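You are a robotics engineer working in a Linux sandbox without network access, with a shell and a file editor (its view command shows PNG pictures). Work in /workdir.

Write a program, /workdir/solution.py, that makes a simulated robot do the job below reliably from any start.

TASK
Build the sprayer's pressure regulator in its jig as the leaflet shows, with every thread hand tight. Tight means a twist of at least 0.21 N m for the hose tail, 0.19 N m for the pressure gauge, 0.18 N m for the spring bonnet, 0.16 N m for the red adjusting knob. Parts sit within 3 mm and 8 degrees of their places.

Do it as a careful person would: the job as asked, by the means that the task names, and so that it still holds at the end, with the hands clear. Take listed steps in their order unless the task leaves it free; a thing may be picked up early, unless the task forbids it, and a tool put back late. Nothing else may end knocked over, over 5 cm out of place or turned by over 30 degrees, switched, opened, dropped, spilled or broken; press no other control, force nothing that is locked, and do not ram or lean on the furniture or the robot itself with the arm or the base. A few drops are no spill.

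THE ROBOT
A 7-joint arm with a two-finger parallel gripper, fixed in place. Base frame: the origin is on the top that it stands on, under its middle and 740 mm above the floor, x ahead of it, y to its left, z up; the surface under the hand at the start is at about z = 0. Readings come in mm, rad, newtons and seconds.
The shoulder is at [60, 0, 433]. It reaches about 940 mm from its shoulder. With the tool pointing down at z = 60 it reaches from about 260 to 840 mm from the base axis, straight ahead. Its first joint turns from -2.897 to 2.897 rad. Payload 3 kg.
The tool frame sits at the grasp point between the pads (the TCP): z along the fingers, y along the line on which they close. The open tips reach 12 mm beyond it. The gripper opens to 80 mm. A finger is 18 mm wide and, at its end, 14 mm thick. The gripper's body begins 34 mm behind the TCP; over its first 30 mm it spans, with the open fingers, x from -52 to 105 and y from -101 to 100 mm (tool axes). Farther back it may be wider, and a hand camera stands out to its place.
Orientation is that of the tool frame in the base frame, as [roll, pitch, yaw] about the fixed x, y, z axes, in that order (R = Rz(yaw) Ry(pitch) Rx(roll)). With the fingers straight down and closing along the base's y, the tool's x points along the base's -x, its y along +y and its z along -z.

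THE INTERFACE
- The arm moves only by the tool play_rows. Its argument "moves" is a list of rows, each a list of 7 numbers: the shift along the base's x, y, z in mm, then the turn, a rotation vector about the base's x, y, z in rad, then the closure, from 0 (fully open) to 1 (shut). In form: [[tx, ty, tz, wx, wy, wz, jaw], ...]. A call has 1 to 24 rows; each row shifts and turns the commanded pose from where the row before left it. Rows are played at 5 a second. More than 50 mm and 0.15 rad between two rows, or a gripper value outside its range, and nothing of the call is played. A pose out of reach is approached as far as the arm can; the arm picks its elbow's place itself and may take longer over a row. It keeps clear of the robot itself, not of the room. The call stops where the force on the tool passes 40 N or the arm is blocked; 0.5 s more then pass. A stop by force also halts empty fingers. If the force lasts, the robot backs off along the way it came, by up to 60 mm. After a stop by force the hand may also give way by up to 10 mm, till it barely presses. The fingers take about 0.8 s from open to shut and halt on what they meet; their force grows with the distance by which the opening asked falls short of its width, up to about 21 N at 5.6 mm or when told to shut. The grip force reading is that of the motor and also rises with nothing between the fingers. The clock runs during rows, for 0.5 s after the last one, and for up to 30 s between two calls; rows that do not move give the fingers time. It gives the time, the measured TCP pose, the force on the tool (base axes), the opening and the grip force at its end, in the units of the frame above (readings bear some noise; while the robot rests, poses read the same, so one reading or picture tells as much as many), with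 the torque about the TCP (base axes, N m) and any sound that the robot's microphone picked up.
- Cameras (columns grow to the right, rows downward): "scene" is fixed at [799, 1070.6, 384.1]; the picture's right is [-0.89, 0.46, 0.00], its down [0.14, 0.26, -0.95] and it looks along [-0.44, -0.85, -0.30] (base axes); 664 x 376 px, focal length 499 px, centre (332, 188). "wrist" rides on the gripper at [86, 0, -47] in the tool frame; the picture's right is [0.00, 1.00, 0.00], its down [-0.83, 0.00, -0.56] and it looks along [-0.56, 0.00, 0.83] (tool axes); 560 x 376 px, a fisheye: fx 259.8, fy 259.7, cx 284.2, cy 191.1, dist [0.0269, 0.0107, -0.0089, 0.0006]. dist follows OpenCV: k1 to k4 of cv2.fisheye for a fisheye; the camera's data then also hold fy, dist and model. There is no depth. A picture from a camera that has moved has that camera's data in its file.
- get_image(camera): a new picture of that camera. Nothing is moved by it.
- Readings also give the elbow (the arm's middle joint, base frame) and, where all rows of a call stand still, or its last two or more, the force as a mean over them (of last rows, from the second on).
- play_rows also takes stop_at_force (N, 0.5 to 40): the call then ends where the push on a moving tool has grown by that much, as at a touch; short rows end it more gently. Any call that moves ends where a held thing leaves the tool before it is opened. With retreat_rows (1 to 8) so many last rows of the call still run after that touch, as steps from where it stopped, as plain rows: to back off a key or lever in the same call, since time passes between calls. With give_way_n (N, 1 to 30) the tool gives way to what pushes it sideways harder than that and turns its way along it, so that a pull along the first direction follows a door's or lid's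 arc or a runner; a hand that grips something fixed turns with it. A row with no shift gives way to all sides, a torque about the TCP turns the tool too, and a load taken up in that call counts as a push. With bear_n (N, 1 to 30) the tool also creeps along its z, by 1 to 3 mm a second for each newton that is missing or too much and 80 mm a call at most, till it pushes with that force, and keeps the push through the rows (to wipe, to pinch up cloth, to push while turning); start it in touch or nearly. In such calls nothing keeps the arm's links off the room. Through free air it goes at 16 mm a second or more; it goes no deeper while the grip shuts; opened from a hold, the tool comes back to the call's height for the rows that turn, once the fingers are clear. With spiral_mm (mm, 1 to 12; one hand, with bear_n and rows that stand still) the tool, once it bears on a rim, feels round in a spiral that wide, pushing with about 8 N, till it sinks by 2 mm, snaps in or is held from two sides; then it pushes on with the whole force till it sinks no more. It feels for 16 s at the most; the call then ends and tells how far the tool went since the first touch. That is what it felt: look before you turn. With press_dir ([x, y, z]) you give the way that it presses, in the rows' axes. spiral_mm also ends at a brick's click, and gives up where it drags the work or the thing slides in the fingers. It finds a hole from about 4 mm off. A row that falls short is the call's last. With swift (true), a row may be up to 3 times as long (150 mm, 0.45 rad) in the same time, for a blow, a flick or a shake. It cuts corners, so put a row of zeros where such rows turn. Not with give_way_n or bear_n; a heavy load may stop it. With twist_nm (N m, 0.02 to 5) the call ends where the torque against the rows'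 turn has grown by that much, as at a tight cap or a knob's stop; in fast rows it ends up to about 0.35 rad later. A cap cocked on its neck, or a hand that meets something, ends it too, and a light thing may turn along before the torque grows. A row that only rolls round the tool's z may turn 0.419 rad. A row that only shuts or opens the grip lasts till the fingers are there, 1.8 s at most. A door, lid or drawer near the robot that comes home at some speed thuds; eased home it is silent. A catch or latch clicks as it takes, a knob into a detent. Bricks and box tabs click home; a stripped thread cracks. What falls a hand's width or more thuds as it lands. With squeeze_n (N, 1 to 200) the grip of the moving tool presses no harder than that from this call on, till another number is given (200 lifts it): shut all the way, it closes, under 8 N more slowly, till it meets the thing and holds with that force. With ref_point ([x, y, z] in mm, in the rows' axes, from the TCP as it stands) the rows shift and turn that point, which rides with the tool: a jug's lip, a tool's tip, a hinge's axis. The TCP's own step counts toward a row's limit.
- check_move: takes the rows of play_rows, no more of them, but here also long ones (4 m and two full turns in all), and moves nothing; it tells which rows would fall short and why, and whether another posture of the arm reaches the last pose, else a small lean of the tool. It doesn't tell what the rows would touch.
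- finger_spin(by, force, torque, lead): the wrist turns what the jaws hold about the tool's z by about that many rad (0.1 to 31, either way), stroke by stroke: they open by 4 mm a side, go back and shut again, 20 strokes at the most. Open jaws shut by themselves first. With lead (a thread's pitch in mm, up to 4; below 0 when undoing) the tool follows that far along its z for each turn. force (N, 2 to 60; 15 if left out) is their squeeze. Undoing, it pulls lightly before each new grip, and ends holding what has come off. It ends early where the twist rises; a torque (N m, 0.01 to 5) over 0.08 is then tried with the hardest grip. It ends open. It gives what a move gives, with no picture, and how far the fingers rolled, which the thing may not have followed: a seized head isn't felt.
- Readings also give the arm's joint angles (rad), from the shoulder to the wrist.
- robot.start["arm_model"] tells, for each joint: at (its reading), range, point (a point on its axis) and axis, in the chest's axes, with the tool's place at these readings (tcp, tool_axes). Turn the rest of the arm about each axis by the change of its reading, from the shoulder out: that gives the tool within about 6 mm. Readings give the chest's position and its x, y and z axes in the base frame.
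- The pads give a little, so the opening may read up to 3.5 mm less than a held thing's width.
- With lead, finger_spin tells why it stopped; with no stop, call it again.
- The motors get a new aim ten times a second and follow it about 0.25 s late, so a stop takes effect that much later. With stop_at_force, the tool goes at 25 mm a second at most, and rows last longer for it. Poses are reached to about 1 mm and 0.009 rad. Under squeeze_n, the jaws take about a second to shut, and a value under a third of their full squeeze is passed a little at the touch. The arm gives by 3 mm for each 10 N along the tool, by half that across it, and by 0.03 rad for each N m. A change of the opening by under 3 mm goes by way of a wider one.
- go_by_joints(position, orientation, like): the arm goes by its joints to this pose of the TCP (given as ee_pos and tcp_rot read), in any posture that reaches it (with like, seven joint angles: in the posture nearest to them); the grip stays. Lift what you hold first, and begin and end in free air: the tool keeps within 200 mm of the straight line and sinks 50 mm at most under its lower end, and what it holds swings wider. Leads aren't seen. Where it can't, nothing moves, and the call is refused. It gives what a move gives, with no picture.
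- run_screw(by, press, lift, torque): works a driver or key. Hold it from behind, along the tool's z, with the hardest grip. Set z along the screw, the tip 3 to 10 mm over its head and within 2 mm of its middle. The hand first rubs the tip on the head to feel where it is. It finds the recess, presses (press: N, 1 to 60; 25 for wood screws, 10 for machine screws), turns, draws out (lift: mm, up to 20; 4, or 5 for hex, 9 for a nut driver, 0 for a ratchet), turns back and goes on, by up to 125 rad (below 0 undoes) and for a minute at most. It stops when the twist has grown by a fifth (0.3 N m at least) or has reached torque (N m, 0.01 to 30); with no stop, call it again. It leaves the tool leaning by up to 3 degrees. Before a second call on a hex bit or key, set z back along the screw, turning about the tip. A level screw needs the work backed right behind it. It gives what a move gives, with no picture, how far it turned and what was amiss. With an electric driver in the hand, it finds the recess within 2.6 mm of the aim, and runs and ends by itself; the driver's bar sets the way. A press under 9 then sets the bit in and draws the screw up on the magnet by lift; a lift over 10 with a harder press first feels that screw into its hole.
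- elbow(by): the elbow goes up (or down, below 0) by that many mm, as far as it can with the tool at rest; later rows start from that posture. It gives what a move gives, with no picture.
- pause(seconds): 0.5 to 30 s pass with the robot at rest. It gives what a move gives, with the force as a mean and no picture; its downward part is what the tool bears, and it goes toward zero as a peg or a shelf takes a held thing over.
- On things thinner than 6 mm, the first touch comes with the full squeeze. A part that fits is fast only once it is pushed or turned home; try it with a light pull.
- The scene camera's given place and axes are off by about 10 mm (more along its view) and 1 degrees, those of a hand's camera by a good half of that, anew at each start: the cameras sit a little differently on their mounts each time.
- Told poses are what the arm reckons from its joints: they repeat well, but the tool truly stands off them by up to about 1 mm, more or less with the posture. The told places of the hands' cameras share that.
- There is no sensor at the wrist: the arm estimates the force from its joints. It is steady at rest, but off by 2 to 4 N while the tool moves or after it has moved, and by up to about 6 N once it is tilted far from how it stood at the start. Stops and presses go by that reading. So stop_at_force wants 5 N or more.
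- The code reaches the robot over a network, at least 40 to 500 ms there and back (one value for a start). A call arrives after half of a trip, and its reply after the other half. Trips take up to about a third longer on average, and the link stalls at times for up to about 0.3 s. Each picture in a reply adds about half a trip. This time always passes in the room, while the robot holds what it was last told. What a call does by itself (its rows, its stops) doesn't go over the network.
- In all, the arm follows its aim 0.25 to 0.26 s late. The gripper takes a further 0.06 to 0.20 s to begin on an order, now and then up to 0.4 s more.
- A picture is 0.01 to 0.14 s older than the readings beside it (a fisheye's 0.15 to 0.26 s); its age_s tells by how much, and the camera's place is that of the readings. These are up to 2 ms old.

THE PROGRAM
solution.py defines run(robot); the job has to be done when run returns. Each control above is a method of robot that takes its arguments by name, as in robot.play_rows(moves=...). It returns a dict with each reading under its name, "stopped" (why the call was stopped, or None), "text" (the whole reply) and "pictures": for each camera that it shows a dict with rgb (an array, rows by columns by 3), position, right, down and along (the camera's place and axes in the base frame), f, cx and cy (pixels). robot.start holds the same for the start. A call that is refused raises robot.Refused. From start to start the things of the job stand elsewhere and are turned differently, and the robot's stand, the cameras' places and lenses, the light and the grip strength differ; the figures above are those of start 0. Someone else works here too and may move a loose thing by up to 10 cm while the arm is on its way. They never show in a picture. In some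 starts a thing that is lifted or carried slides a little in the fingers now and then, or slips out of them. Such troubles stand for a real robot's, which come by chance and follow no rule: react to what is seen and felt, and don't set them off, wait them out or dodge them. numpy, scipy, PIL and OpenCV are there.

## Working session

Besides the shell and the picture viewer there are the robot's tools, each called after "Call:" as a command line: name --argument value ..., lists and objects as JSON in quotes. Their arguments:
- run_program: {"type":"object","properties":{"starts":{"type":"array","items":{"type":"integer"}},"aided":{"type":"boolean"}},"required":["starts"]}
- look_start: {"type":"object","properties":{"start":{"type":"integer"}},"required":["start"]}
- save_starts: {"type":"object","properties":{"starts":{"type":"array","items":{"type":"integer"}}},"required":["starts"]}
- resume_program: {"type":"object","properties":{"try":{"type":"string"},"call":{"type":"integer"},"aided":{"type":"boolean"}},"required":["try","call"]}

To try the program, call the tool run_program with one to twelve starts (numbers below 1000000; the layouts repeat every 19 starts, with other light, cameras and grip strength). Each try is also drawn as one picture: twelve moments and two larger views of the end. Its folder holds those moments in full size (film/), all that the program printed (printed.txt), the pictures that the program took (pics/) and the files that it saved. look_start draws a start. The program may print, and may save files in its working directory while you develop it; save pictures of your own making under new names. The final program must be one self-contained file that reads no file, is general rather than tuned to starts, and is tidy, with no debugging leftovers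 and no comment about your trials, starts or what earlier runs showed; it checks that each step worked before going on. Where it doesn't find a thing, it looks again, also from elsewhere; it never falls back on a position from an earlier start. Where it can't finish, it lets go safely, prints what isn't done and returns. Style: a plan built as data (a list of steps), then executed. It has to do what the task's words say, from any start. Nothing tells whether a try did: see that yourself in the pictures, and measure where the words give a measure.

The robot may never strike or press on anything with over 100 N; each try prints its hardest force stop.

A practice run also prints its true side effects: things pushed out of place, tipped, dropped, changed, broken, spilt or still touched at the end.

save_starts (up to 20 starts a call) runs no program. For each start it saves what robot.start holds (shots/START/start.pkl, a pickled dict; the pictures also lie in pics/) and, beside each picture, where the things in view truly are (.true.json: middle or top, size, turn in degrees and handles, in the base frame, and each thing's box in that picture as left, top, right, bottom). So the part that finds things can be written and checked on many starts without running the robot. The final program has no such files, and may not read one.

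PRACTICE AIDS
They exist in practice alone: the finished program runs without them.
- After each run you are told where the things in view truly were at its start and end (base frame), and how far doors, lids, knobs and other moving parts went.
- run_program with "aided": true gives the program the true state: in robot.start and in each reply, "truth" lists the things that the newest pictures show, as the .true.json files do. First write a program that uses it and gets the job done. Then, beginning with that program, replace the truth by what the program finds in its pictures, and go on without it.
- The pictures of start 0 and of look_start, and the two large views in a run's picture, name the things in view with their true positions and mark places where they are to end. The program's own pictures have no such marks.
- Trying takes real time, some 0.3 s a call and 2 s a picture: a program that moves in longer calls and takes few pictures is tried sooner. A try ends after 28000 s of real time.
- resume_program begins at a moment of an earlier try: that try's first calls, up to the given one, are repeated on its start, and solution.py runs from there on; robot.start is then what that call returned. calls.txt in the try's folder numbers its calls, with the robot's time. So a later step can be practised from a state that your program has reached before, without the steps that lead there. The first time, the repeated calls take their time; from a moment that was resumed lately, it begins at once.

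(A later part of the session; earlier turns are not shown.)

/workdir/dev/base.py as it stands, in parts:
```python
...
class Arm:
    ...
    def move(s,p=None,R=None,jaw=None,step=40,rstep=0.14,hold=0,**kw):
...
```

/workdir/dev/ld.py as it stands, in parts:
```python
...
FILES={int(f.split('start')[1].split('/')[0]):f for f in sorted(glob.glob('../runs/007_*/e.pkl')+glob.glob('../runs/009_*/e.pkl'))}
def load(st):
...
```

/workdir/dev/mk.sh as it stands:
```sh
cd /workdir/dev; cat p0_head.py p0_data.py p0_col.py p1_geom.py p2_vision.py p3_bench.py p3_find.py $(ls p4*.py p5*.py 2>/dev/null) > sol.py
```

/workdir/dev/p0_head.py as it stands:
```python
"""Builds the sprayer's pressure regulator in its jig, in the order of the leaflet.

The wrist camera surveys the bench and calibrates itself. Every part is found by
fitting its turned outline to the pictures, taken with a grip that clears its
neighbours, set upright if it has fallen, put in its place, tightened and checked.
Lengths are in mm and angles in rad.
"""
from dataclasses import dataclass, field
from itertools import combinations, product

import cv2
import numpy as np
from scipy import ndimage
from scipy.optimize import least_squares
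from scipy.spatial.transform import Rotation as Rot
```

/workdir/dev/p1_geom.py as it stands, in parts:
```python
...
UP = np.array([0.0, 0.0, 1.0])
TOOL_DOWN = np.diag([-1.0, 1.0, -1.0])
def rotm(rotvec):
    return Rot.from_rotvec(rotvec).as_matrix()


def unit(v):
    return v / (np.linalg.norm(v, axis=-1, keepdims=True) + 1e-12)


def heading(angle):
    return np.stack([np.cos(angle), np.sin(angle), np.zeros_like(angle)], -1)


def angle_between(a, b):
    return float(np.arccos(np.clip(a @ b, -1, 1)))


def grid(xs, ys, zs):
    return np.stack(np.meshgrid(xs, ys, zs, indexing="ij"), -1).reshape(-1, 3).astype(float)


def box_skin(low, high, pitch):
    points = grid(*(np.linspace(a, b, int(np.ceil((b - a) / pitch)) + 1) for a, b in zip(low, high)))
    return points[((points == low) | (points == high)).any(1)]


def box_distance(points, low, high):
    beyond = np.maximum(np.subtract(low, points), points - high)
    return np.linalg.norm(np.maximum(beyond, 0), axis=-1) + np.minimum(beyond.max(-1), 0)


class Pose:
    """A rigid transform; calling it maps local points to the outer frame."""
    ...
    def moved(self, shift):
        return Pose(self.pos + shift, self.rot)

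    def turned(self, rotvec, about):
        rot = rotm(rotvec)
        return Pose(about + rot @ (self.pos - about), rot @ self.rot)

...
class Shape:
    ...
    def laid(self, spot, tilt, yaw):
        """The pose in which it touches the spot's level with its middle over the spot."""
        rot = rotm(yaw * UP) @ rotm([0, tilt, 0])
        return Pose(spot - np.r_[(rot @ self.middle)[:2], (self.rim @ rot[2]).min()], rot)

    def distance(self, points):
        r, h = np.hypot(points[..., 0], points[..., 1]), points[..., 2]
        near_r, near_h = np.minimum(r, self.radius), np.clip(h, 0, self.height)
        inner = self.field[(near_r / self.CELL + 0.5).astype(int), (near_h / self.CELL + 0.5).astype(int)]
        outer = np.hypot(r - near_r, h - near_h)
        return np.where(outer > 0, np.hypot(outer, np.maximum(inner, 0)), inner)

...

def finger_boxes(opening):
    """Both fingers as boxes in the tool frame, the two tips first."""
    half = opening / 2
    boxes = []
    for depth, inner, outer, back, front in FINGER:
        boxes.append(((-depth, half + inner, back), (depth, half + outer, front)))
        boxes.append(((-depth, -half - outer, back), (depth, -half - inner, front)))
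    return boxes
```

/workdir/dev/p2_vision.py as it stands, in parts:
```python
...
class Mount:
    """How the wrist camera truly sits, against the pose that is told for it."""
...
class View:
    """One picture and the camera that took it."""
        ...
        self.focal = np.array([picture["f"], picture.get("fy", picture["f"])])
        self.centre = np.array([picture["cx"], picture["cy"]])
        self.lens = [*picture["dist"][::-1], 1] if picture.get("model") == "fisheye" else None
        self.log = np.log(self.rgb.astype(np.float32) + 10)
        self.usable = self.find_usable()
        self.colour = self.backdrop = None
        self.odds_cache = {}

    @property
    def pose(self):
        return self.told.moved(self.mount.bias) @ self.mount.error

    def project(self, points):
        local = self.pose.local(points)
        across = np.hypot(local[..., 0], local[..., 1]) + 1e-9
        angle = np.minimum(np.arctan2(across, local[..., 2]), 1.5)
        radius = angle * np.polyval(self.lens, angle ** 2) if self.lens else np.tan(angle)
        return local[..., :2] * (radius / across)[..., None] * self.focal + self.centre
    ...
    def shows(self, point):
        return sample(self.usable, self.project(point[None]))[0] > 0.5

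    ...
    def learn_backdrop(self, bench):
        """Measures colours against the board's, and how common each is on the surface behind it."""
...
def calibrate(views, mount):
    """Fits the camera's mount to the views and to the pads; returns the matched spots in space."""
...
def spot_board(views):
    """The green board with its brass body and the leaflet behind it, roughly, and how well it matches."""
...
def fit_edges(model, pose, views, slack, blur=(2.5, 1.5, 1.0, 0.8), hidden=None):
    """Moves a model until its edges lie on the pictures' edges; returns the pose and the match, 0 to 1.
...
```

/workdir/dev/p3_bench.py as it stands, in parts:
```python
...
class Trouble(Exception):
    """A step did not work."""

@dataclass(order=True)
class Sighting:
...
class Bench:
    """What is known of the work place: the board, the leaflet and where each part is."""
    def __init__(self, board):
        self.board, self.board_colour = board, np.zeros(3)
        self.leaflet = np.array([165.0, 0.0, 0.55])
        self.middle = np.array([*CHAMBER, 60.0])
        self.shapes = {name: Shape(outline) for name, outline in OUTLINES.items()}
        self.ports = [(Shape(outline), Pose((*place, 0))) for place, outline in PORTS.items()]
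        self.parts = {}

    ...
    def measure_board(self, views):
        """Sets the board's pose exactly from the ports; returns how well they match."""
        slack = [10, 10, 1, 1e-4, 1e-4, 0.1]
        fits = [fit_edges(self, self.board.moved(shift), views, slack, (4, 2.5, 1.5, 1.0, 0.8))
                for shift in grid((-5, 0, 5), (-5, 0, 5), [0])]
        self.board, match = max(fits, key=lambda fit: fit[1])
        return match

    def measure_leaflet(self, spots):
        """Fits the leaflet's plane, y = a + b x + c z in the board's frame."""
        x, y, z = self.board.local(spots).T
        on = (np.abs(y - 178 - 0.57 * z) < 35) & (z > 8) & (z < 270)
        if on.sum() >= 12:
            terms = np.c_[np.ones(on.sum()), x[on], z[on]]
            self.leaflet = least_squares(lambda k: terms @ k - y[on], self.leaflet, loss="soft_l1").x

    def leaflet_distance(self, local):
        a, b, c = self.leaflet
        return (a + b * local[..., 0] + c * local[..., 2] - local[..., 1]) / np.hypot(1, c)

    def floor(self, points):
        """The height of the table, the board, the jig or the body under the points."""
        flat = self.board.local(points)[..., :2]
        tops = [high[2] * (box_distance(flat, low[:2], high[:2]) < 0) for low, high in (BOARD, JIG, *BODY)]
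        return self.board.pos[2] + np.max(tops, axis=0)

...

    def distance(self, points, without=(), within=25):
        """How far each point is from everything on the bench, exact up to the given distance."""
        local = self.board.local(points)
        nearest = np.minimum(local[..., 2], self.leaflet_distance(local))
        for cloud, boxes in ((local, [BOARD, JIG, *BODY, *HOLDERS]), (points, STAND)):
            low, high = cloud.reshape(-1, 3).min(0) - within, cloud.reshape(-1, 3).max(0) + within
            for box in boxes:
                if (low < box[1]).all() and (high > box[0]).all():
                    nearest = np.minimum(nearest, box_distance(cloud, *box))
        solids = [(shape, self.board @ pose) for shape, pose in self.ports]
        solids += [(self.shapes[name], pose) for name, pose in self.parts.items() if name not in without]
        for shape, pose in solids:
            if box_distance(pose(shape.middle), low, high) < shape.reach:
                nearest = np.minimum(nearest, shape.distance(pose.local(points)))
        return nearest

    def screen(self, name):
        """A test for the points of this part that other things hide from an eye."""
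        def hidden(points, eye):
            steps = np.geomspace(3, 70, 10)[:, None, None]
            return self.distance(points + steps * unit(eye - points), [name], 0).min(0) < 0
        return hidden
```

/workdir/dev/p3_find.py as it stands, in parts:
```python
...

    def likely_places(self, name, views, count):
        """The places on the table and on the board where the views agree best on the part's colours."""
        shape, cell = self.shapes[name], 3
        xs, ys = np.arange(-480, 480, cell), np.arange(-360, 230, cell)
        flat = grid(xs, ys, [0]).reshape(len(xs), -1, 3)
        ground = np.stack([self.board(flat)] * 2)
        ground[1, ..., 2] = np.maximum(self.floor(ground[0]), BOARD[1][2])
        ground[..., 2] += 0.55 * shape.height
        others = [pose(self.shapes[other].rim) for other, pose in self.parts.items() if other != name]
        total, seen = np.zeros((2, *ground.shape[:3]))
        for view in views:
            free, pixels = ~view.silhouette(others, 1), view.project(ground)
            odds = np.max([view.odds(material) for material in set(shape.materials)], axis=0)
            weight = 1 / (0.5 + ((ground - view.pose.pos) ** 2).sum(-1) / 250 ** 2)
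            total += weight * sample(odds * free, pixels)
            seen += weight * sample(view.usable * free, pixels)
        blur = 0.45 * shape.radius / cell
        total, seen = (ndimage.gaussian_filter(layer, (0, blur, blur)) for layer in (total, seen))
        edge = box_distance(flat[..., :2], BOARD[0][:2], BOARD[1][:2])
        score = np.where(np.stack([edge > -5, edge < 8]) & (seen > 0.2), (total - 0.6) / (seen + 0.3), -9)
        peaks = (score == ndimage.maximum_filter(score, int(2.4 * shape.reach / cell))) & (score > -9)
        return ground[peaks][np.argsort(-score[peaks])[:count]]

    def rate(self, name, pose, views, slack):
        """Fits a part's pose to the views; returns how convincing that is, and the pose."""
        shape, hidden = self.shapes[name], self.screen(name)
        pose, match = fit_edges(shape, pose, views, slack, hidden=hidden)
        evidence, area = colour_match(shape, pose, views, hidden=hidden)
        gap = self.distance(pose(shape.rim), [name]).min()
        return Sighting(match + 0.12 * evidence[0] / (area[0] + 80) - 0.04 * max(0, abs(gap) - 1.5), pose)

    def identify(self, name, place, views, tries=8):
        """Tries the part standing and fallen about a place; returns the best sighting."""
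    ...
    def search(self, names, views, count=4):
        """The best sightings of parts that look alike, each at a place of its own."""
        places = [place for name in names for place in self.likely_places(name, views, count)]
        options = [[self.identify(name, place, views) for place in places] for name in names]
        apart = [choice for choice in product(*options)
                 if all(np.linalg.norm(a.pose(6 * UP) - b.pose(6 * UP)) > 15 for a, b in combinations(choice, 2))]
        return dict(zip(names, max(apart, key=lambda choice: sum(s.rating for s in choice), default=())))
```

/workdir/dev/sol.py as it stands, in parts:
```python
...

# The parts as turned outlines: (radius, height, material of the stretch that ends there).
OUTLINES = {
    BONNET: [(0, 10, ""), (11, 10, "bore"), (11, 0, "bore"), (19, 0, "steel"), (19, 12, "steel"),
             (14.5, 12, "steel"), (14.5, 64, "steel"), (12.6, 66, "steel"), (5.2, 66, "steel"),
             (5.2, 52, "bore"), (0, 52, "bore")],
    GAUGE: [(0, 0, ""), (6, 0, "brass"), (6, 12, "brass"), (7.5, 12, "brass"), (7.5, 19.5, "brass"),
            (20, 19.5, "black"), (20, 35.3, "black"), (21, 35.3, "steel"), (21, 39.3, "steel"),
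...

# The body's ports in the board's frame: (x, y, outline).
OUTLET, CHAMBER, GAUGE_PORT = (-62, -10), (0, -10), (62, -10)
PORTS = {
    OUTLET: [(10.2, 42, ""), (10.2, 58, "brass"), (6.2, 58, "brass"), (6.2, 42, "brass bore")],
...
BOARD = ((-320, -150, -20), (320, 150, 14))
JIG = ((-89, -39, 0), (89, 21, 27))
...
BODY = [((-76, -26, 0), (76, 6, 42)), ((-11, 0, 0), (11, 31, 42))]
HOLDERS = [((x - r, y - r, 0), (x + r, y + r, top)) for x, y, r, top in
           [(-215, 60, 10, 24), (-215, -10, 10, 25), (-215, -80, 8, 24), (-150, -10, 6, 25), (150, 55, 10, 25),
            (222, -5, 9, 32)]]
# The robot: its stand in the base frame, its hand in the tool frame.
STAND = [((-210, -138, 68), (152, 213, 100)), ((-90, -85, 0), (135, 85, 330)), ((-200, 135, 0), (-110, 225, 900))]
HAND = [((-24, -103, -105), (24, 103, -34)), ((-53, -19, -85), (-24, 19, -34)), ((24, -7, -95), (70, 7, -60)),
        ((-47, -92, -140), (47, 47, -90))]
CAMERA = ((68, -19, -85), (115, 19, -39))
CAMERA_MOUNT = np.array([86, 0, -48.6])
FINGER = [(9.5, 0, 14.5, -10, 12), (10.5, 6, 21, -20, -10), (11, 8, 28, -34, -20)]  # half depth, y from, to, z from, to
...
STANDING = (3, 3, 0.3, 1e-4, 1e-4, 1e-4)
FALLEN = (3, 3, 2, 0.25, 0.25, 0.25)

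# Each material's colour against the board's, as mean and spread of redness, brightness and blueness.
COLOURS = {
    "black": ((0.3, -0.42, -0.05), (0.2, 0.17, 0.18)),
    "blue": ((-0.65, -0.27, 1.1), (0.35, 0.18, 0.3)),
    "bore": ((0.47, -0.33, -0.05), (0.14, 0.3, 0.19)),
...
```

```bash
cd /workdir/dev; cat > p0_plan.py <<'E'
GAUGE, STRAINER, TAIL = "pressure gauge", "green outlet strainer", "hose tail"
RING, POPPET, SPRING = "steel seat ring", "white valve poppet", "blue valve spring"
BUTTON, BONNET, KNOB = "spring button", "spring bonnet", "red adjusting knob"

# The body's ports in the board's frame.
OUTLET, CHAMBER, GAUGE_PORT = (-62, -10), (0, -10), (62, -10)


@dataclass(frozen=True)
class Step:
    part: str
    port: tuple
    rests: float  # the height of the part's foot once it is set in
    early: float = 0  # how much higher it may be let go
    into: str = ""  # the part that guides it, if not the port
    tight: float = 0  # the height of its foot once it is screwed home
    twist: float = 0  # the least twist asked for, in N m


PLAN = [
    Step(GAUGE, GAUGE_PORT, rests=48, tight=43, twist=0.19),
    Step(STRAINER, OUTLET, rests=42, early=6),
    Step(TAIL, OUTLET, rests=53, tight=48, twist=0.21),
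    Step(RING, CHAMBER, rests=44, early=16.5),
    Step(POPPET, CHAMBER, rests=49, early=4),
    Step(SPRING, CHAMBER, rests=65, early=4, into=POPPET),
    Step(BUTTON, CHAMBER, rests=88, early=3, into=SPRING),
    Step(BONNET, CHAMBER, rests=58, tight=52, twist=0.18),
    Step(KNOB, CHAMBER, rests=115, into=BONNET, tight=105, twist=0.16),
]
THREAD_PITCH = 1.5
TWIST_RESERVE = 0.1

E
python - <<'E'
s=open('p0_data.py').read()
s=s[s.index('# The parts as turned'):]
s=s.replace('''# The body's ports in the board's frame: (x, y, outline).
OUTLET, CHAMBER, GAUGE_PORT = (-62, -10), (0, -10), (62, -10)
''','''# Where each part can be held, the best place first: (from height, to height, width, best height of the TCP).
GRIP_BANDS = {
    BONNET: [(14, 64, 29, 52)],
    GAUGE: [(20, 39, 42, 32)],
    KNOB: [(21, 36, 35, 31)],
    TAIL: [(0, 19, 31, 20), (25, 48, 12, 42)],
    SPRING: [(0, 29, 17.5, 27)],
    STRAINER: [(16, 23, 18, 26)],
    POPPET: [(17, 29, 9.8, 30), (8, 16, 20, 20)],
    RING: [(0, 12, 20, 18)],
    BUTTON: [(7, 16, 19, 18)],
}
# The tilt from which a part with a wide foot rights itself.
SELF_RIGHTING = {BONNET: 0.3, TAIL: 0.4, RING: 0.6}

# The fixed things in the board's frame.
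''')
s=s.replace("((-47, -92, -140), (47, 47, -90))]","((68, -19, -85), (115, 19, -39))]\nWRIST = [((-47, -92, -140), (47, 47, -90)), ((-48, -48, -260), (48, 48, -140))]").replace("CAMERA = ((68, -19, -85), (115, 19, -39))\n","")
s=s.replace("STAND = [","SHOULDER = np.array([60, 0, 433])\nSTAND = [")
s=s.replace('''FALLEN = (3, 3, 2, 0.25, 0.25, 0.25)
''','''FALLEN = (3, 3, 2, 0.25, 0.25, 0.25)
SEATED = (1.5, 1.5, 3, 0.06, 0.06, 1e-4)
# The ratings from which a sighting is worth a closer look, and from which it is believed.
LIKELY, SURE = 0.33, 0.45
HOVER = 45
''')
open('p0_data.py','w').write(s)
E
cat > p4_arm.py <<'E'


# ---------------------------------------------------------------- the arm

class Kinematics:
    """The arm's geometry, used to choose postures and to foresee the way of a joint move."""

    def __init__(self, start):
        model, chest = start["arm_model"], np.array(start["chest position"])
        self.at = np.array(model["at"])
        self.low, self.high = np.array(model["range"]).T
        self.points, self.axes = np.array(model["point"]) + chest, np.array(model["axis"])
        self.tool = Pose(model["tcp"] + chest, Rot.from_matrix(np.array(model["tool_axes"]).T).as_matrix())

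    def forward(self, joints):
        """The tool's pose, and the joints' points and axes."""
        rot, shift, points, axes = np.eye(3), np.zeros(3), [], []
        for point, axis, turn in zip(self.points, self.axes, rotm(self.axes * (joints - self.at)[:, None])):
            points.append(rot @ point + shift)
            axes.append(rot @ axis)
            rot = rot @ turn
            shift = points[-1] - rot @ point
        return Pose(shift, rot) @ self.tool, np.array(points), np.array(axes)

    def solve(self, tool, seed, ease=0.0):
        """Joint angles for a pose, near the seed and eased toward an upright elbow, or None."""
        joints = np.array(seed, float)
        for i in range(45):
            now, points, axes = self.forward(joints)
            miss, settling = now.step_to(tool) / [400, 400, 400, 1, 1, 1], ease and i < 25
            if not settling and np.abs(miss).max() < 1e-3:
                return joints
            jacobian = np.r_[np.cross(axes, now.pos - points).T / 400, axes.T]
            inverse = jacobian.T @ np.linalg.inv(jacobian @ jacobian.T + 1e-3 * np.eye(6))
            step = inverse @ miss
            if settling:
                pull = 4 * (np.clip(joints, self.low + 0.3, self.high - 0.3) - joints) - joints * [0, 0, 2, 0, 0.5, 0, 0]
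                step += ease * (pull - inverse @ jacobian @ pull)
            joints = np.clip(joints + step / max(1, 2.5 * np.abs(step).max()), self.low + 0.05, self.high - 0.05)
        return None

    def posture(self, tool):
        """An easy posture for a pose, or None."""
        swing = bearing(tool.pos - SHOULDER)
        roll = (swing - bearing(tool.rot[:, 1]) + 1.75 * np.pi) % (2 * np.pi) - 1.25 * np.pi
        return self.solve(tool, [swing, 0.4, 0, 2.2, 0, 0.5, roll], ease=0.3)

    def raised(self, joints, height):
        """A posture like this one with the tool higher up."""
        higher = self.solve(self.forward(joints)[0].moved(height * UP), joints)
        return joints - np.eye(7)[1] * height / 450 if higher is None else higher


class Arm:
    """Moves the robot and keeps its latest readings."""

    def __init__(self, robot):
        self.robot, self.closure = robot, 0.0
        self.read(robot.start)

    def read(self, reply):
        self.pose = Pose(reply["ee_pos"], Rot.from_euler("xyz", reply["tcp_rot"]).as_matrix())
        self.joints, self.width = np.array(reply["joint angles"]), reply["width"]
        self.stopped, self.text = reply.get("stopped"), reply.get("text", "")

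    def play(self, steps, **options):
        rows = [[*map(float, step), self.closure] for step in steps]
        for first in range(0, len(rows), 24):
            self.read(self.robot.play_rows(moves=rows[first:first + 24], **options))
            if self.stopped:
                return

    def rest(self, rows=1, **options):
        self.play(np.zeros((rows, 6)), **options)

    def open_to(self, opening):
        self.closure = float(np.clip(1 - opening / 80, 0, 1))
        self.rest(3)

    def line(self, goal, pace, **options):
        """Goes straight to a pose, by at most the pace in each row."""
        step = self.pose.step_to(goal)
        count = int(np.ceil(max(np.linalg.norm(step[:3]) / pace, np.linalg.norm(step[3:]) / 0.1, 1)))
        self.play([step / count] * count, **options)

    def settle(self, goal):
        """Takes out what a move has left of its error."""
        for _ in range(3):
            if np.linalg.norm(self.pose.step_to(goal) * [1, 1, 1, 30, 30, 30]) < 0.4:
                return
            self.line(goal, 10)
            if self.stopped:
                return

    def swing(self, goal, joints):
        orientation = Rot.from_matrix(goal.rot).as_euler("xyz")
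        self.read(self.robot.go_by_joints(position=goal.pos.tolist(), orientation=orientation.tolist(),
                                          like=joints.tolist()))

    def spin(self, angle, torque):
        """Turns what is between the fingers; tells whether the twist rose to the torque."""
        lead = float(np.sign(angle)) * THREAD_PITCH
        self.read(self.robot.finger_spin(by=float(angle), force=20, torque=float(torque), lead=lead))
        self.closure = float(np.clip(1 - self.width / 80, 0, 1))
        return "rose to the torque" in self.text
E
cat > p4_plan.py <<'E'


# ---------------------------------------------------------------- planning

@lru_cache(maxsize=None)
def hand_cloud(narrowest, widest, coarse=False):
    """Points on the hand while its fingers go between two openings, and the room that each needs."""
    fingers = [(np.minimum(a[0], b[0]), np.maximum(a[1], b[1]))
               for a, b in zip(finger_boxes(narrowest), finger_boxes(widest + 3))]
    groups = [(fingers[:2], 3.5, 0.6), (fingers[2:], 5, 1.3), (HAND, 9, 2.5), (WRIST, 20, 5)]
    clouds = [(box_skin(*box, 999 if coarse else pitch), room) for boxes, pitch, room in groups for box in boxes]
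    return np.concatenate([cloud for cloud, _ in clouds]), np.concatenate([[room] * len(c) for c, room in clouds])


@dataclass(eq=False)
class Grip:
    tool: Pose  # in the part's frame
    width: float
    opening: float


@dataclass
class Transfer:
    part: str
    grip: Grip
    start: Pose
    goal: Pose
    step: Step = None  # set where the goal is the part's place in the regulator


class Planner:
    """Chooses grips, places and ways that keep the hand clear of everything on the bench."""

    YAWS = np.arange(24) * np.pi / 12

    def __init__(self, bench, kinematics):
        self.bench, self.kinematics = bench, kinematics

    def arm_room(self, joints, without=()):
        """How far the wrist's and the forearm's housings are from the things on the bench."""
        _, points, axes = self.kinematics.forward(joints)
        centres = np.array([points[5], points[5] + 50 * axes[5], points[5] - 50 * axes[5], points[3:5].mean(0)])
        return self.bench.distance(centres, without, 90).min() - 62

    def viewpoint(self, point, yaw, pitch, distance):
        """A free pose of the tool that points at the point, as near to the wish as can be, or None."""
        across = np.cross(UP, heading(bearing(point - SHOULDER)))
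        options = product((0, 0.3, -0.3, 0.6, -0.6, 0.9, -0.9), (0, 0.25, -0.25, 0.5, -0.5), (0, 35, 80, 140))
        for turn, lean, back in sorted(options, key=lambda o: abs(o[0]) + 1.3 * abs(o[1]) + o[2] / 80):
            rot = rotm(lean * across) @ rotm((yaw + turn) * UP) @ rotm([0, pitch, 0]) @ TOOL_DOWN
            tool = Pose(point - rot[:, 2] * (distance + back), rot)
            if self.bench.distance(tool(hand_cloud(80, 80)[0])).min() > 18 and self.reaches(tool):
                return tool
        return None

    def reaches(self, tool, without=()):
        joints = self.kinematics.posture(tool)
        return joints is not None and self.arm_room(joints, without) > 0

    def routes(self, start, goal, cloud, without):
        """Yields the clear ways between two postures as lists of postures, the lowest first."""
        def survey(joints):
            points = self.kinematics.forward(joints)[0](cloud)
            return points, min(self.bench.distance(points, without).min(), self.arm_room(joints, without) + 15)

        def clear(a, b):
            count = int(np.abs(b - a) @ [30, 30, 20, 25, 12, 12, 6]) + 3
            for points, room in map(survey, np.linspace(a, b, count)[1:]):
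                if room < min(15, *(spare - 1 + 0.1 * np.abs(points - end).max() for end, spare in ends)):
                    return False
            return True

        ends, middle, raised = [survey(start), survey(goal)], (start + goal) / 2, self.kinematics.raised
        if clear(start, goal):
            yield [goal]
        home = self.kinematics.posture(self.home())
        home[6] = middle[6]
        for height in (35, 70, 120, 190):
            first, last = raised(start, height), raised(goal, height)
            for way in ([raised(middle, height)], [first], [last], [first, last], [first, home, last]):
                if all(clear(a, b) for a, b in zip([start, *way], [*way, goal])):
                    yield [*way, goal]

    def home(self):
        spot = self.bench.board([0, -60, 260])
        return Pose(spot, rotm(bearing(spot) * UP) @ TOOL_DOWN)

    def grips(self, name, tilt):
        """Yields the grips on a part of this tilt that close level, each with a cost."""
        shape, upright = self.bench.shapes[name], tilt < 0.01
        for rank, (low, high, width, best) in enumerate(GRIP_BANDS[name]):
            band = np.outer(np.arange(low + 0.25, high, 0.5), UP)
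            points, room = hand_cloud(width + 2, width + 2)
            for lean, side in product(np.radians(np.arange(-52, 53, 4)), (0,) if upright else (0, np.pi)):
                rot = rotm([0, lean - tilt, 0]) @ rotm(side * UP) @ TOOL_DOWN
                for rise, depth in product((0, 2, -2, 4, -4, 7, -7, -11, -16, -22), (0, 3.5, 7)):
                    if depth and abs(rot[2, 2]) > 0.9:
                        continue
                    tool = Pose((best + rise) * UP - depth * rot[:, 2], rot)
                    overlap = 0.5 * (box_distance(tool.local(band), (-8.5, -1, -10), (8.5, 1, 11.5)) < 0).sum()
                    if overlap >= 4.5 and (shape.distance(tool(points)) > room).all():
                        cost = rank + 0.1 * max(0, min(12, high - low) - overlap) + 0.04 * depth + abs(lean)
                        cost += 0.06 * abs(rise) * upright + 0.3 * (upright and lean != 0)
                        yield cost, Grip(tool, width, width + 12)
                        yield cost + 0.5, Grip(tool, width, width + 6)

    def strain(self, pose, grip, without, limit):
        """The cost of bringing the hand down to a part's pose; infinite where it passes the limit."""
        tool, cost = pose @ grip.tool, 0
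        for coarse, height in ((True, 0), (False, 0), (False, 15), (False, 30), (False, HOVER)):
            points, room = hand_cloud(grip.width, grip.opening, coarse)
            ease = (self.bench.distance(tool(points) + height * UP, without) / room).min()
            cost = max(cost, 0.3 * max(0, 3.5 - ease) ** 2)
            if ease < 1 or cost >= limit:
                return np.inf
        above = self.kinematics.posture(tool.moved(HOVER * UP))
        below = None if above is None else self.kinematics.solve(tool, above)
        return np.inf if below is None or self.arm_room(below, without) < 0 else cost

    def transfer(self, name, pose, goals, without=()):
        """The easiest transfer of a part from its pose to one of the (cost, pose) goals, or None."""
        without, best, least = [name, *without], None, 99
        level = abs(pose.axis[2]) > 0.99
        tilt = round(pose.tilt / np.pi) * np.pi if level else pose.tilt
        middle = self.bench.shapes[name].middle
        turns = [rotm(yaw * UP) @ rotm([0, tilt, 0]) for yaw in (self.YAWS if level else [bearing(pose.axis)])]
        starts = [(0, Pose(pose(middle) - rot @ middle, rot)) for rot in turns]
        goals = sorted(goals, key=lambda goal: goal[0])
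        for cost, grip in sorted(self.grips(name, tilt), key=lambda option: option[0]):
            ends = []
            for options in (starts, goals):
                spare, end = least - cost - 0.05, None
                for extra, option in options:
                    if extra < spare - 0.02:
                        extra += self.strain(option, grip, without, spare - extra - 0.02)
                        spare, end = (extra, option) if extra < spare else (spare, end)
                if end is None:
                    break
                cost += spare
                ends.append(end)
            else:
                best, least = Transfer(name, grip, *ends), cost
        return best

    def free_spots(self, name):
        """A few roomy places on the board within easy reach."""
        bench = self.bench
        local = grid(np.arange(-280, 281, 20), np.arange(-110, 91, 20), [BOARD[1][2]])
        spots = bench.board(local)
        rooms = [box_distance(local, *JIG) + 10, *(2.2 * box_distance(local, *holder) for holder in HOLDERS)]
        rooms += [bench.shapes[other].distance(pose.local(spots)) for other, pose in bench.parts.items() if other != name]
        away = np.linalg.norm(spots - bench.centre(name), axis=1)
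        score = np.minimum(np.min(rooms, axis=0), 110) - 0.04 * away - 40 * (away < 60)
        score -= 0.5 * np.maximum(np.abs(np.linalg.norm(spots, axis=1) - 530) - 110, 0)
        for _ in range(4):
            spot = spots[score.argmax()]
            score[np.linalg.norm(spots - spot, axis=1) < 80] = -999
            yield spot

    def to_seat(self, step, pose, without=()):
        seat = self.bench.seat(step)
        goals = [(0.04 * early, Pose(seat + early * UP, rotm(yaw * UP)))
                 for early in {0, step.early} for yaw in self.YAWS + bearing(seat)]
        transfer = self.transfer(step.part, pose, goals, without)
        return transfer and replace(transfer, step=step)

    def to_feet(self, name, pose, without=()):
        shape, tilts = self.bench.shapes[name], {SELF_RIGHTING.get(name, 0) * k for k in (0, 0.5, 1)}
        goals = [(0.2 * rank + 2 * tilt, shape.laid(spot, tilt, yaw))
                 for rank, spot in enumerate(self.free_spots(name)) for tilt in tilts for yaw in self.YAWS[::2]]
        return self.transfer(name, pose, goals, without)

    def to_side(self, name, pose, without=()):
        """Lays the part down with its top pointing away from the robot, where the hand can lean over it."""
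        shape, goals = self.bench.shapes[name], []
        hand = [rotm([0, lean, 0]) @ rotm(side * UP) @ TOOL_DOWN for lean, side in ((0.3, np.pi), (0.6, 0))]
        for rank, spot in enumerate(self.free_spots(name)):
            for yaw in self.YAWS[::2]:
                start = Pose(spot + 22 * UP, rotm(yaw * UP))
                cost = 0.2 * rank + sum(self.strain(start, Grip(Pose(rot=rot), 20, 60), [name], 9) for rot in hand)
                goals += [(cost + abs(tilt - 1.57), shape.laid(spot, tilt, yaw)) for tilt in (1.1, 1.57, 1.75, 1.95)]
        return self.transfer(name, pose, goals, without)

    def spin_grip(self, step, without=()):
        """The pose from which the hand can turn the set part all the way round, or None."""
        _, _, width, height = GRIP_BANDS[step.part][0]
        seat, (points, room) = self.bench.seat(step), hand_cloud(width + 20, width + 20)
        tool = Pose(seat + height * UP, rotm((bearing(seat) + 1.5) * UP) @ TOOL_DOWN)
        lowest = tool.moved((step.tight - step.rests) * UP)
        fixed = [step.part, *without, *self.bench.fitted]
        clear = all((self.bench.part_distance(lowest.turned(yaw * UP, seat)(points), fixed) > room).all()
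                    for yaw in self.YAWS)
        return tool if clear else None

    def advance(self, step, without):
        """A transfer that brings the step's part to its place or nearer to upright, or None."""
        name, pose = step.part, self.bench.parts[step.part]
        if step.twist and not self.spin_grip(step, without):
            return None
        ways = [partial(self.to_seat, step), partial(self.to_feet, name), partial(self.to_side, name)]
        if pose.tilt < 0.15:
            del ways[2]
        elif name in SELF_RIGHTING:
            ways[:2] = ways[1::-1]
        else:
            del ways[1]
        return next(filter(None, (way(pose, without) for way in ways)), None)

    def next_transfer(self, step):
        """What to move next for this step: its part, or else a loose part that is in the way."""
        bench = self.bench
        sites = np.array([bench.centre(step.part), bench.seat(step)])
        others = sorted((name for name in bench.loose() if name != step.part),
                        key=lambda name: np.linalg.norm(sites - bench.centre(name), axis=1).min())
        for count in range(min(len(others), 4) + 1):
            transfer = self.advance(step, others[:count])
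            if transfer and not count:
                return transfer
            for name in others[:count][::-1] if transfer else ():
                pose = bench.parts[name]
                aside = self.to_feet(name, pose) if pose.tilt < 0.15 else self.to_side(name, pose)
                if aside:
                    return aside
        raise Trouble(f"there is no room to take the {step.part}")
E
cat > p5_job.py <<'E'


# ---------------------------------------------------------------- the job

class Job:
    """Carries out the plan's steps and checks each of them."""

    # Poses of the tool over the board, with x pointing away from the robot: x, y, z, yaw, pitch.
    OVERVIEW = [(-170, -70, 200, 1.25, 0.25), (20, -70, 200, 1.25, 0), (210, -70, 200, 1.25, 0.25),
                (220, 0, 200, 0, 0.3), (210, 40, 200, -1.25, 0.25), (20, 40, 200, -1.25, 0.4),
                (-170, 40, 200, -1.25, 0.25), (-110, -30, 200, 0, 0.35)]
    BODY_VIEWS = [(0, -10, 110, yaw, 0) for yaw in (-1.25, 0, 1.25)]
    OUTSKIRTS = [(-260, 60, 170, 2.8, 0.2), (-260, -130, 170, -1.9, 0.2), (-100, -200, 170, -1.5, 0.3),
                 (100, -200, 170, -1.5, 0.3), (280, -170, 170, -0.6, 0.2), (300, 70, 170, 0.3, 0.2),
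                 (130, 110, 150, 1.5, 0.5), (-90, 110, 150, 1.5, 0.5)]

    def __init__(self, robot):
        self.robot, self.arm, self.mount = robot, Arm(robot), Mount()
        self.bench = Bench(Pose())
        self.planner = Planner(self.bench, Kinematics(robot.start))
        self.views = []
        self.holding = self.held = None

    # Moving

    def travel(self, tool):
        """Takes the hand, with what it holds, to a pose by a clear way."""
        arm, kinematics = self.arm, self.planner.kinematics
        goal, cloud = kinematics.posture(tool), hand_cloud(round(arm.width), round(arm.width))[0]
        if self.holding:
            cloud = np.r_[cloud, self.held(self.bench.shapes[self.holding].rim)]
        for route in () if goal is None else self.planner.routes(arm.joints, goal, cloud, [self.holding]):
            for leg, joints in enumerate(route):
                try:
                    arm.swing(tool if joints is goal else kinematics.forward(joints)[0], joints)
                except self.robot.Refused as refusal:
                    if leg:
                        raise Trouble("the arm refused a move") from refusal
                    break
                self.check_progress()
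            else:
                arm.rest()
                return
        raise Trouble("there is no clear way for the arm")

    def check_progress(self):
        """Raises Trouble where the part has left the fingers or the last move was stopped."""
        self.check_held()
        if self.arm.stopped:
            raise Trouble(f"the arm was stopped: {self.arm.stopped}")

    def check_held(self):
        if self.holding and (self.arm.width < 4 or "left the" in str(self.arm.stopped)):
            name, self.holding, under = self.holding, None, self.arm.pose.pos
            self.bench.parts[name] = Pose([*under[:2], self.bench.floor(under)])
            raise Trouble(f"the {name} slipped out of the fingers")

    def rise(self, height=HOVER):
        self.arm.line(self.arm.pose.moved(height * UP), 10)

    def release(self, opening):
        self.bench.parts[self.holding] = self.arm.pose @ self.held
        self.holding = None
        self.arm.open_to(opening)
        self.rise()
        self.arm.open_to(80)

    def let_go(self):
        """Sets down what the hand holds and takes the hand up and clear."""
        arm = self.arm
        if self.holding:
            self.rise(30)
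            pose = arm.pose @ self.held
            lowest = pose(self.bench.shapes[self.holding].rim)[:, 2].min()
            grip = Grip(self.held.inverse(), round(arm.width), round(arm.width) + 10)
            goals = [pose.moved(spot - [*pose.pos[:2], lowest]) for spot in self.planner.free_spots(self.holding)]
            goal = min(goals, key=lambda option: self.planner.strain(option, grip, [self.holding], 9))
            with suppress(Trouble):
                self.travel((goal @ grip.tool).moved(HOVER * UP))
        if self.holding:
            arm.line(arm.pose.moved(-arm.pose.pos[2] * UP), 3, stop_at_force=6)
            self.release(arm.width + 10)
        elif arm.closure:
            arm.open_to(arm.width + 8)
            self.rise()
            arm.open_to(80)

    def withdraw(self):
        try:
            self.travel(self.planner.home())
        except Trouble:
            self.rise(100)

    # Looking

    def snap(self):
        picture = self.robot.get_image(camera="wrist")["pictures"]["wrist"]
        return View(picture, self.mount, self.arm.pose, self.arm.width)

    def tour(self, wishes):
        """Takes a picture from near each wished viewpoint that the arm gets to."""
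        self.views = []
        for tool in filter(None, (self.planner.viewpoint(*wish) for wish in wishes)):
            with suppress(Trouble):
                self.travel(tool)
                self.views.append(self.snap())
                self.views[-1].learn_backdrop(self.bench)
        return self.views

    def scan(self, stations):
        board = self.bench.board
        out = np.sign(board.rot[:, 0] @ board.pos)
        return self.tour((board([out * x, y, z]), bearing(out * board.rot[:, 0]) + out * yaw, pitch, 0)
                         for x, y, z, yaw, pitch in stations)

    def look_round(self, place, distance=70):
        turns = (-1.3, 0.7, 2.7) if self.arm.joints[6] > -0.7 else (2.7, 0.7, -1.3)
        return self.tour((place, bearing(place - SHOULDER) + turn, 0.1, distance) for turn in turns)

    def find_board(self):
        """Spots the board from where the hand stands, with the wrist turned if need be."""
        pictures, arm = self.robot.start["pictures"], self.arm
        views = [View(pictures["wrist"], self.mount, arm.pose, arm.width)]
        score, self.bench.board = spot_board(views)
        for turn in (1.3, 1.3, 1.3):
            if score < 1.2:
                arm.line(arm.pose.turned(turn * UP, arm.pose.pos), 20)
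                views.append(self.snap())
                score, self.bench.board = spot_board([*views, View(pictures["scene"], Mount())])
        if score < 0.8:
            raise Trouble("the board is not in sight")
        return views

    def survey(self):
        """Calibrates the camera and finds the body, the leaflet and the parts."""
        bench, first = self.bench, self.find_board()
        for _ in range(3):
            views = self.scan(self.OVERVIEW)
            bench.board = spot_board(first + views)[1]
            close = self.scan(self.BODY_VIEWS)
            views += close
            spots = calibrate(first + views, self.mount)
            bench.board = spot_board(views)[1]
            if close and bench.measure_board(close) > 0.4:
                break
        else:
            raise Trouble("the regulator's body was not found")
        bench.measure_leaflet(spots)
        for view in views:
            view.learn_backdrop(bench)
        for alike in ([BONNET], [GAUGE], [KNOB], [TAIL], [SPRING], [STRAINER], [POPPET], [RING, BUTTON]):
            bench.parts.update({name: found.pose for name, found in bench.search(alike, views).items()})

    def leads(self, name):
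        """Yields places where a part may be, from ever wider searches."""
        bench = self.bench
        last = bench.centre(name)
        yield last
        for look in (partial(self.look_round, last, 170), partial(self.scan, self.OVERVIEW + self.BODY_VIEWS),
                     partial(self.scan, self.OUTSKIRTS)):
            views = look()
            sightings = [bench.identify(name, place, views) for place in bench.likely_places(name, views, 6)]
            for sighting in sorted(sightings, reverse=True)[:2]:
                if sighting.rating > LIKELY:
                    bench.parts[name] = sighting.pose
                    yield bench.centre(name)

    def locate(self, name):
        """Looks closely at a loose part, and searches for it if it is not where it was."""
        for place in self.leads(name):
            views = self.look_round(place)
            sighting = len(views) > 1 and self.bench.identify(name, place, views, 24)
            if sighting and sighting.rating > SURE:
                self.bench.parts[name] = sighting.pose
                self.bench.follow_neighbours(name, views)
                return
        raise Lost(f"the {name} is nowhere to be seen")

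    def inspect(self, step, height):
        """Looks at the step's place; returns the height of the part's foot if it stands there, else None."""
        bench, name = self.bench, step.part
        seat = Pose(bench.board([*step.port, height]))
        bench.parts[name] = seat
        views = self.look_round(seat(UP * bench.shapes[name].height), 55)
        if len(views) < 2:
            raise Trouble(f"the {name} cannot be inspected")
        sighting = max(bench.rate(name, seat.moved(rise * UP), views, SEATED) for rise in (0, 3, 7, 12))
        x, y, z = bench.board.local(sighting.pose.pos)
        if sighting.rating > LIKELY:
            bench.parts[name] = sighting.pose
            if np.hypot(x - step.port[0], y - step.port[1]) < 2.8 and sighting.pose.tilt < 0.13:
                return z
        return None

    def seen_in_hand(self):
        """The held part's pose in the tool's frame, as a picture shows it."""
        view, shape = self.snap(), self.bench.shapes[self.holding]
        x, y, z = view.tool.rot.T
        slack = [np.r_[5 * x, 0, 0, 0], np.r_[0.7 * y, 0, 0, 0], np.r_[5 * z, 0, 0, 0], np.r_[0, 0, 0, 0.15 * y]]
        shifts = [0 * x, 4 * x, -4 * x, 4 * z, 8 * z, -4 * z]
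        fits = [fit_edges(shape, (view.tool @ self.held).moved(shift), [view], slack) for shift in shifts]
        return view.tool.inverse() @ fit_edges(shape, max(fits, key=lambda fit: fit[1])[0], [view], slack)[0]

    # Handling

    def pick(self, transfer):
        """Takes the part up; returns how the first picture shows it in the hand."""
        arm, name, grip = self.arm, transfer.part, transfer.grip
        tool = transfer.start @ grip.tool
        self.travel(tool.moved(HOVER * UP))
        view = self.snap()
        view.learn_backdrop(self.bench)
        now, middle = self.bench.rate(name, transfer.start, [view], STANDING), self.bench.shapes[name].middle
        if now.rating < LIKELY or np.linalg.norm(now.pose(middle) - transfer.start(middle)) > 3.5:
            raise Trouble(f"the {name} is no longer where it was")
        arm.open_to(grip.opening)
        arm.settle(tool.moved(HOVER * UP))
        arm.line(tool, 5, stop_at_force=8)
        if np.linalg.norm(arm.pose.pos - tool.pos) > 3:
            raise Trouble(f"the hand did not get down to the {name}")
        if not arm.stopped:
            arm.settle(tool)
        arm.open_to(0)
        if abs(arm.width - grip.width + 1) > 3.5:
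            raise Trouble(f"the fingers missed the {name}")
        self.holding, self.held = name, arm.pose.inverse() @ transfer.start
        self.held.pos[1] = 0
        seen = self.seen_in_hand()
        self.rise()
        self.check_progress()
        return seen

    def follow_slide(self, before):
        """Corrects the held pose by as much as the part has slid since an earlier picture."""
        now, rim = self.seen_in_hand(), self.bench.shapes[self.holding].rim
        sights = [unit(pose(rim) - CAMERA_MOUNT) for pose in (before, now)]
        if np.linalg.norm(sights[1] - sights[0], axis=1).mean() > 0.006:
            self.held = now @ before.inverse() @ self.held

    def insert(self, step, goal):
        """Lowers the held part into its place, feeling for the hole if it meets the rim."""
        arm, seat = self.arm, self.bench.seat(step)

        def height():
            return arm.pose(self.held.pos)[2] - seat[2]

        arm.line(goal.moved(-3 * UP) @ self.held.inverse(), 2, stop_at_force=6)
        enough = goal.pos[2] - seat[2] + 1.5
        if height() > enough:
            arm.rest(8, bear_n=8, spiral_mm=4, press_dir=[0, 0, -1])
        self.check_held()
        if height() > enough:
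            raise Trouble(f"the {step.part} did not go in")

    def carry_out(self, transfer):
        """Moves a part as planned."""
        arm, goal = self.arm, transfer.goal
        seen = self.pick(transfer)
        self.travel(goal.moved(HOVER * UP + 8 * UP * (transfer.part == BONNET)) @ self.held.inverse())
        self.follow_slide(seen)
        height = max(arm.pose(self.held.pos)[2] - goal.pos[2], HOVER)
        arm.settle(goal.moved(height * UP) @ self.held.inverse())
        self.check_progress()
        if transfer.step:
            self.insert(transfer.step, goal)
        else:
            arm.line(goal.moved(-1.5 * UP) @ self.held.inverse(), 3, stop_at_force=5)
            self.check_held()
        self.release(transfer.grip.opening)

    def bring(self, step):
        """Gets the step's part into its place, however it lies; returns the height of its foot."""
        self.locate(step.part)
        transfer = self.planner.next_transfer(step)
        self.carry_out(transfer)
        return self.inspect(step, step.rests) if transfer.step else None

    def tighten(self, step, height):
        """Screws the set part home; tells whether the twist rose as it should."""
        arm, width = self.arm, GRIP_BANDS[step.part][0][2]
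        tool = self.planner.spin_grip(step, self.bench.parts).moved((height - step.rests) * UP)
        self.travel(tool.moved(HOVER * UP))
        arm.open_to(width + 14)
        arm.line(tool, 5, stop_at_force=8)
        self.check_progress()
        arm.settle(tool)
        tight = any(arm.spin(25, step.twist + TWIST_RESERVE) for _ in range(3))
        self.rise()
        arm.open_to(80)
        return tight

    def fit(self, step):
        """Does one step of the plan, and tries again where something goes amiss."""
        height, tight = None, not step.twist
        for _ in range(14):
            try:
                if height is None or height > step.rests + 2.5:
                    height = self.bring(step)
                elif not tight:
                    tight = self.tighten(step, height)
                    height = self.inspect(step, step.tight)
                    tight = tight and height is not None and height < step.tight + 2
                else:
                    self.bench.fitted.append(step.part)
                    return
            except Lost:
                raise
            except Trouble as trouble:
                print(f"Trying again, as {trouble}.")
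                self.let_go()
        raise Trouble(f"the {step.part} could not be fitted")


def run(robot):
    job = Job(robot)
    try:
        job.survey()
        for step in PLAN:
            job.fit(step)
            print(f"The {step.part} is fitted.")
    except (Trouble, robot.Refused) as trouble:
        job.let_go()
        left = [step.part for step in PLAN if step.part not in job.bench.fitted]
        print(f"Stopped, as {trouble}. Not fitted: {', '.join(left)}.")
    job.withdraw()
E
python - <<'E'
s=open('p1_geom.py').read()
s=s.replace('''def angle_between''','''def bearing(v):
    return np.arctan2(v[1], v[0])


def angle_between''')
s=s.replace('''    @property
    def axis''','''    def step_to(self, other):
        """The shift and the rotation vector that lead to another pose."""
        return np.r_[other.pos - self.pos, Rot.from_matrix(other.rot @ self.rot.T).as_rotvec()]

    @property
    def axis''')
open('p1_geom.py','w').write(s)
s=open('p0_head.py').read().replace('from dataclasses import dataclass, field','from contextlib import suppress\nfrom dataclasses import dataclass, field, replace\nfrom functools import lru_cache, partial'); open('p0_head.py','w').write(s)
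s=open('p3_bench.py').read()
s=s.replace('''@dataclass(order''','''class Lost(Trouble):
    """A part is not to be found."""


@dataclass(order''').replace("self.parts = {}","self.parts, self.fitted = {}, []")
i=s.index("    def distance(self"); j=s.index("    def screen")
s=s[:i]+'''    def distance(self, points, without=(), within=25):
        """How far each point is from everything on the bench, exact up to the given distance."""
        local = self.board.local(points)
        nearest = np.minimum(local[..., 2], self.leaflet_distance(local))
        for cloud, boxes in ((local, [BOARD, JIG, *BODY, *HOLDERS]), (points, STAND)):
            low, high = bounds(cloud, within)
            for box in boxes:
                if (low < box[1]).all() and (high > box[0]).all():
                    nearest = np.minimum(nearest, box_distance(cloud, *box))
        nearest = np.minimum(nearest, solids_distance(local, self.ports, within))
        return np.minimum(nearest, self.part_distance(points, without, within))

    def part_distance(self, points, without, within=25):
        solids = [(self.shapes[name], pose) for name, pose in self.parts.items() if name not in without]
        return solids_distance(points, solids, within)

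'''+s[j:]
open('p3_bench.py','w').write(s)
s=open('p1_geom.py').read()
s=s.replace('''def finger_boxes''','''def bounds(points, margin):
    columns = np.ascontiguousarray(points.reshape(-1, 3).T)
    return columns.min(1) - margin, columns.max(1) + margin


def solids_distance(points, solids, within):
    """How far each point is from the (shape, pose) solids, exact up to the given distance."""
    nearest = np.full(points.shape[:-1], 999.0)
    for shape, pose in solids:
        offset = points - pose(shape.middle)
        near = np.einsum("...i,...i", offset, offset) < (shape.reach + within) ** 2
        if near.any():
            nearest[near] = np.minimum(nearest[near], shape.distance(pose.local(points[near])))
    return nearest


def finger_boxes''')
s=s.replace('''    beyond = np.maximum(np.subtract(low, points), points - high)
    return np.linalg.norm(np.maximum(beyond, 0), axis=-1) + np.minimum(beyond.max(-1), 0)''','''    beyond = np.array([np.maximum(a - points[..., i], points[..., i] - b) for i, (a, b) in enumerate(zip(low, high))])
    return np.sqrt((np.maximum(beyond, 0) ** 2).sum(0)) + np.minimum(beyond.max(0), 0)''')
open('p1_geom.py','w').write(s)
s=open('p3_find.py').read()
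s=s.replace('''    def likely_places''','''    def loose(self):
        return [name for name in self.parts if name not in self.fitted]

    def seat(self, step):
        """Where the foot of the step's part is to be set."""
        seat = self.board([*step.port, step.rests])
        if step.into:
            seat[:2] = self.parts[step.into](UP * self.shapes[step.into].height)[:2]
        return seat

    def likely_places''')
s=s.replace("gap = self.distance(pose(shape.rim), [name]).min()","gap = 0 if slack is SEATED else self.distance(pose(shape.rim), [name]).min()")
s+='''
    def follow_neighbours(self, name, views):
        """Finds those loose parts about this one again that the views no longer show in their places."""
        for other in self.loose():
            centre = self.centre(other)
            showing = [view for view in views if view.shows(centre)]
            if other != name and showing and np.linalg.norm(centre - self.centre(name)) < 230:
                if self.rate(other, self.parts[other], showing, STANDING).rating < LIKELY:
                    found = self.search([other], views, 2).get(other)
                    if found and found.rating > SURE + 0.1:
                        self.parts[other] = found.pose
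'''
open('p3_find.py','w').write(s)
E
echo 'cd /workdir/dev; cat p0_head.py p0_plan.py p0_data.py p0_col.py p1_geom.py p2_vision.py p3_bench.py p3_find.py p4_arm.py p4_plan.py p5_job.py > sol.py' > mk.sh
cat > t6.py <<'E'
from ld import *
GT=pickle.load(open('gt.pkl','rb')); K=Kinematics(pickle.load(open(glob.glob('../shots/*/start.pkl')[0],'rb')))
for st in list(FILES)[int(sys.argv[1])::2]:
    B,V=load(st); B.parts={n:Pose(*GT[st,n]) for n in OUTLINES}; P=Planner(B,K); line=[]
    for s in PLAN:
        for k in range(5):
            t0=time.time()
            try: t=P.next_transfer(s)
            except Trouble as e: line.append('FAIL '+s.part+' %.0fs'%(time.time()-t0)); break
            a,b=t.start@t.grip.tool,t.goal@t.grip.tool
            ln=lambda p:np.degrees(np.arcsin(p.rot[2,0]))
            c=[P.strain(x,t.grip,[t.part],9) for x in (t.start,t.goal)]
            if not t.step or abs(ln(a))>1 or abs(ln(b))>1 or max(c)>.2 or time.time()-t0>3 or t.grip.opening-t.grip.width<10: line.append('%s%s tilt%.0f>%.0f lean%.0f>%.0f w%.0f/%.0f c%.1f,%.1f %.0fs'%(t.part.split()[-1][:3],'' if t.step else '*',np.degrees(t.start.tilt),np.degrees(t.goal.tilt),ln(a),ln(b),t.grip.width,t.grip.opening,*c,time.time()-t0))
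            if t.step: break
            sh=B.shapes[t.part]; c=t.goal(sh.middle); c[2]=B.floor(c)
            B.parts[t.part]=sh.laid(c,0 if t.goal.tilt<.7 else 1.9 if t.part in(TAIL,POPPET) else 1.57,bearing(t.goal.axis))
        B.parts[s.part]=Pose(B.board([*s.port,s.tight or s.rests])); B.fitted.append(s.part)
    print(st,' | '.join(line),flush=True)
E
sh par.sh t6.py
```

```text
19 str tilt0>0 lean-8>-8 w18/30 c0.0,0.0 4s
29 tai* tilt65>90 lean-16>9 w31/43 c0.0,0.0 12s | tai* tilt109>23 lean-24>62 w31/43 c0.0,0.1 42s
35 gau* tilt180>112 lean-24>44 w42/54 c0.0,0.0 17s | gau tilt90>0 lean-16>74 w42/54 c0.0,0.0 4s | rin tilt0>0 lean-8>-8 w20/32 c0.0,0.5 5s | but tilt0>0 lean-4>-4 w19/31 c0.0,0.0 1s
40 spr tilt0>0 lean12>12 w18/30 c0.0,0.0 0s | kno tilt0>0 lean-16>-16 w35/47 c0.0,0.0 4s
42 
45 spr tilt0>0 lean20>20 w18/30 c0.0,0.0 0s | but tilt0>0 lean0>0 w19/31 c0.7,0.0 1s | kno tilt0>0 lean-32>-32 w35/47 c0.0,0.0 1s
47 
50 str tilt0>0 lean-12>-12 w18/30 c0.0,0.0 4s
53 but tilt0>0 lean32>32 w19/31 c0.0,0.0 3s | kno tilt0>0 lean-12>-12 w35/47 c0.0,0.0 4s
20 tai* tilt109>90 lean44>25 w31/43 c0.6,0.0 6s | tai* tilt109>23 lean-28>58 w31/43 c0.0,0.0 25s | spr tilt0>0 lean-24>-24 w18/30 c0.1,0.0 1s
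32 rin* tilt91>90 lean-12>-13 w20/26 c0.1,0.0 3s | rin* tilt90>17 lean-20>53 w20/32 c0.0,0.0 7s | pop* tilt90>90 lean-12>-12 w20/32 c0.0,0.0 2s | pop* tilt109>90 lean-0>-19 w20/32 c0.0,0.0 12s | pop* tilt109>90 lean-0>-19 w20/32 c0.0,0.0 12s | pop* tilt109>90 lean-0>-19 w20/32 c0.0,0.0 12s | pop* tilt109>90 lean-0>-19 w20/32 c0.0,0.0 13s
36 str tilt0>0 lean-4>-4 w18/30 c0.0,0.0 3s | rin* tilt90>90 lean-0>0 w20/26 c0.1,0.0 6s | rin* tilt90>34 lean-8>48 w20/32 c0.0,0.1 8s | FAIL spring button 5s | kno tilt0>0 lean-12>-12 w35/47 c0.0,0.0 3s
41 
44 tai tilt0>0 lean16>16 w31/43 c0.0,0.0 0s | spr tilt0>0 lean16>16 w18/30 c0.0,0.0 0s
46 tai tilt0>0 lean-20>-20 w12/24 c0.0,0.0 3s
49 rin tilt0>0 lean-24>-24 w20/32 c0.0,0.2 8s
52 
56 tai tilt0>0 lean-8>-8 w31/43 c0.0,0.0 1s | but tilt0>0 lean-12>-12 w19/31 c0.0,0.0 3s
```

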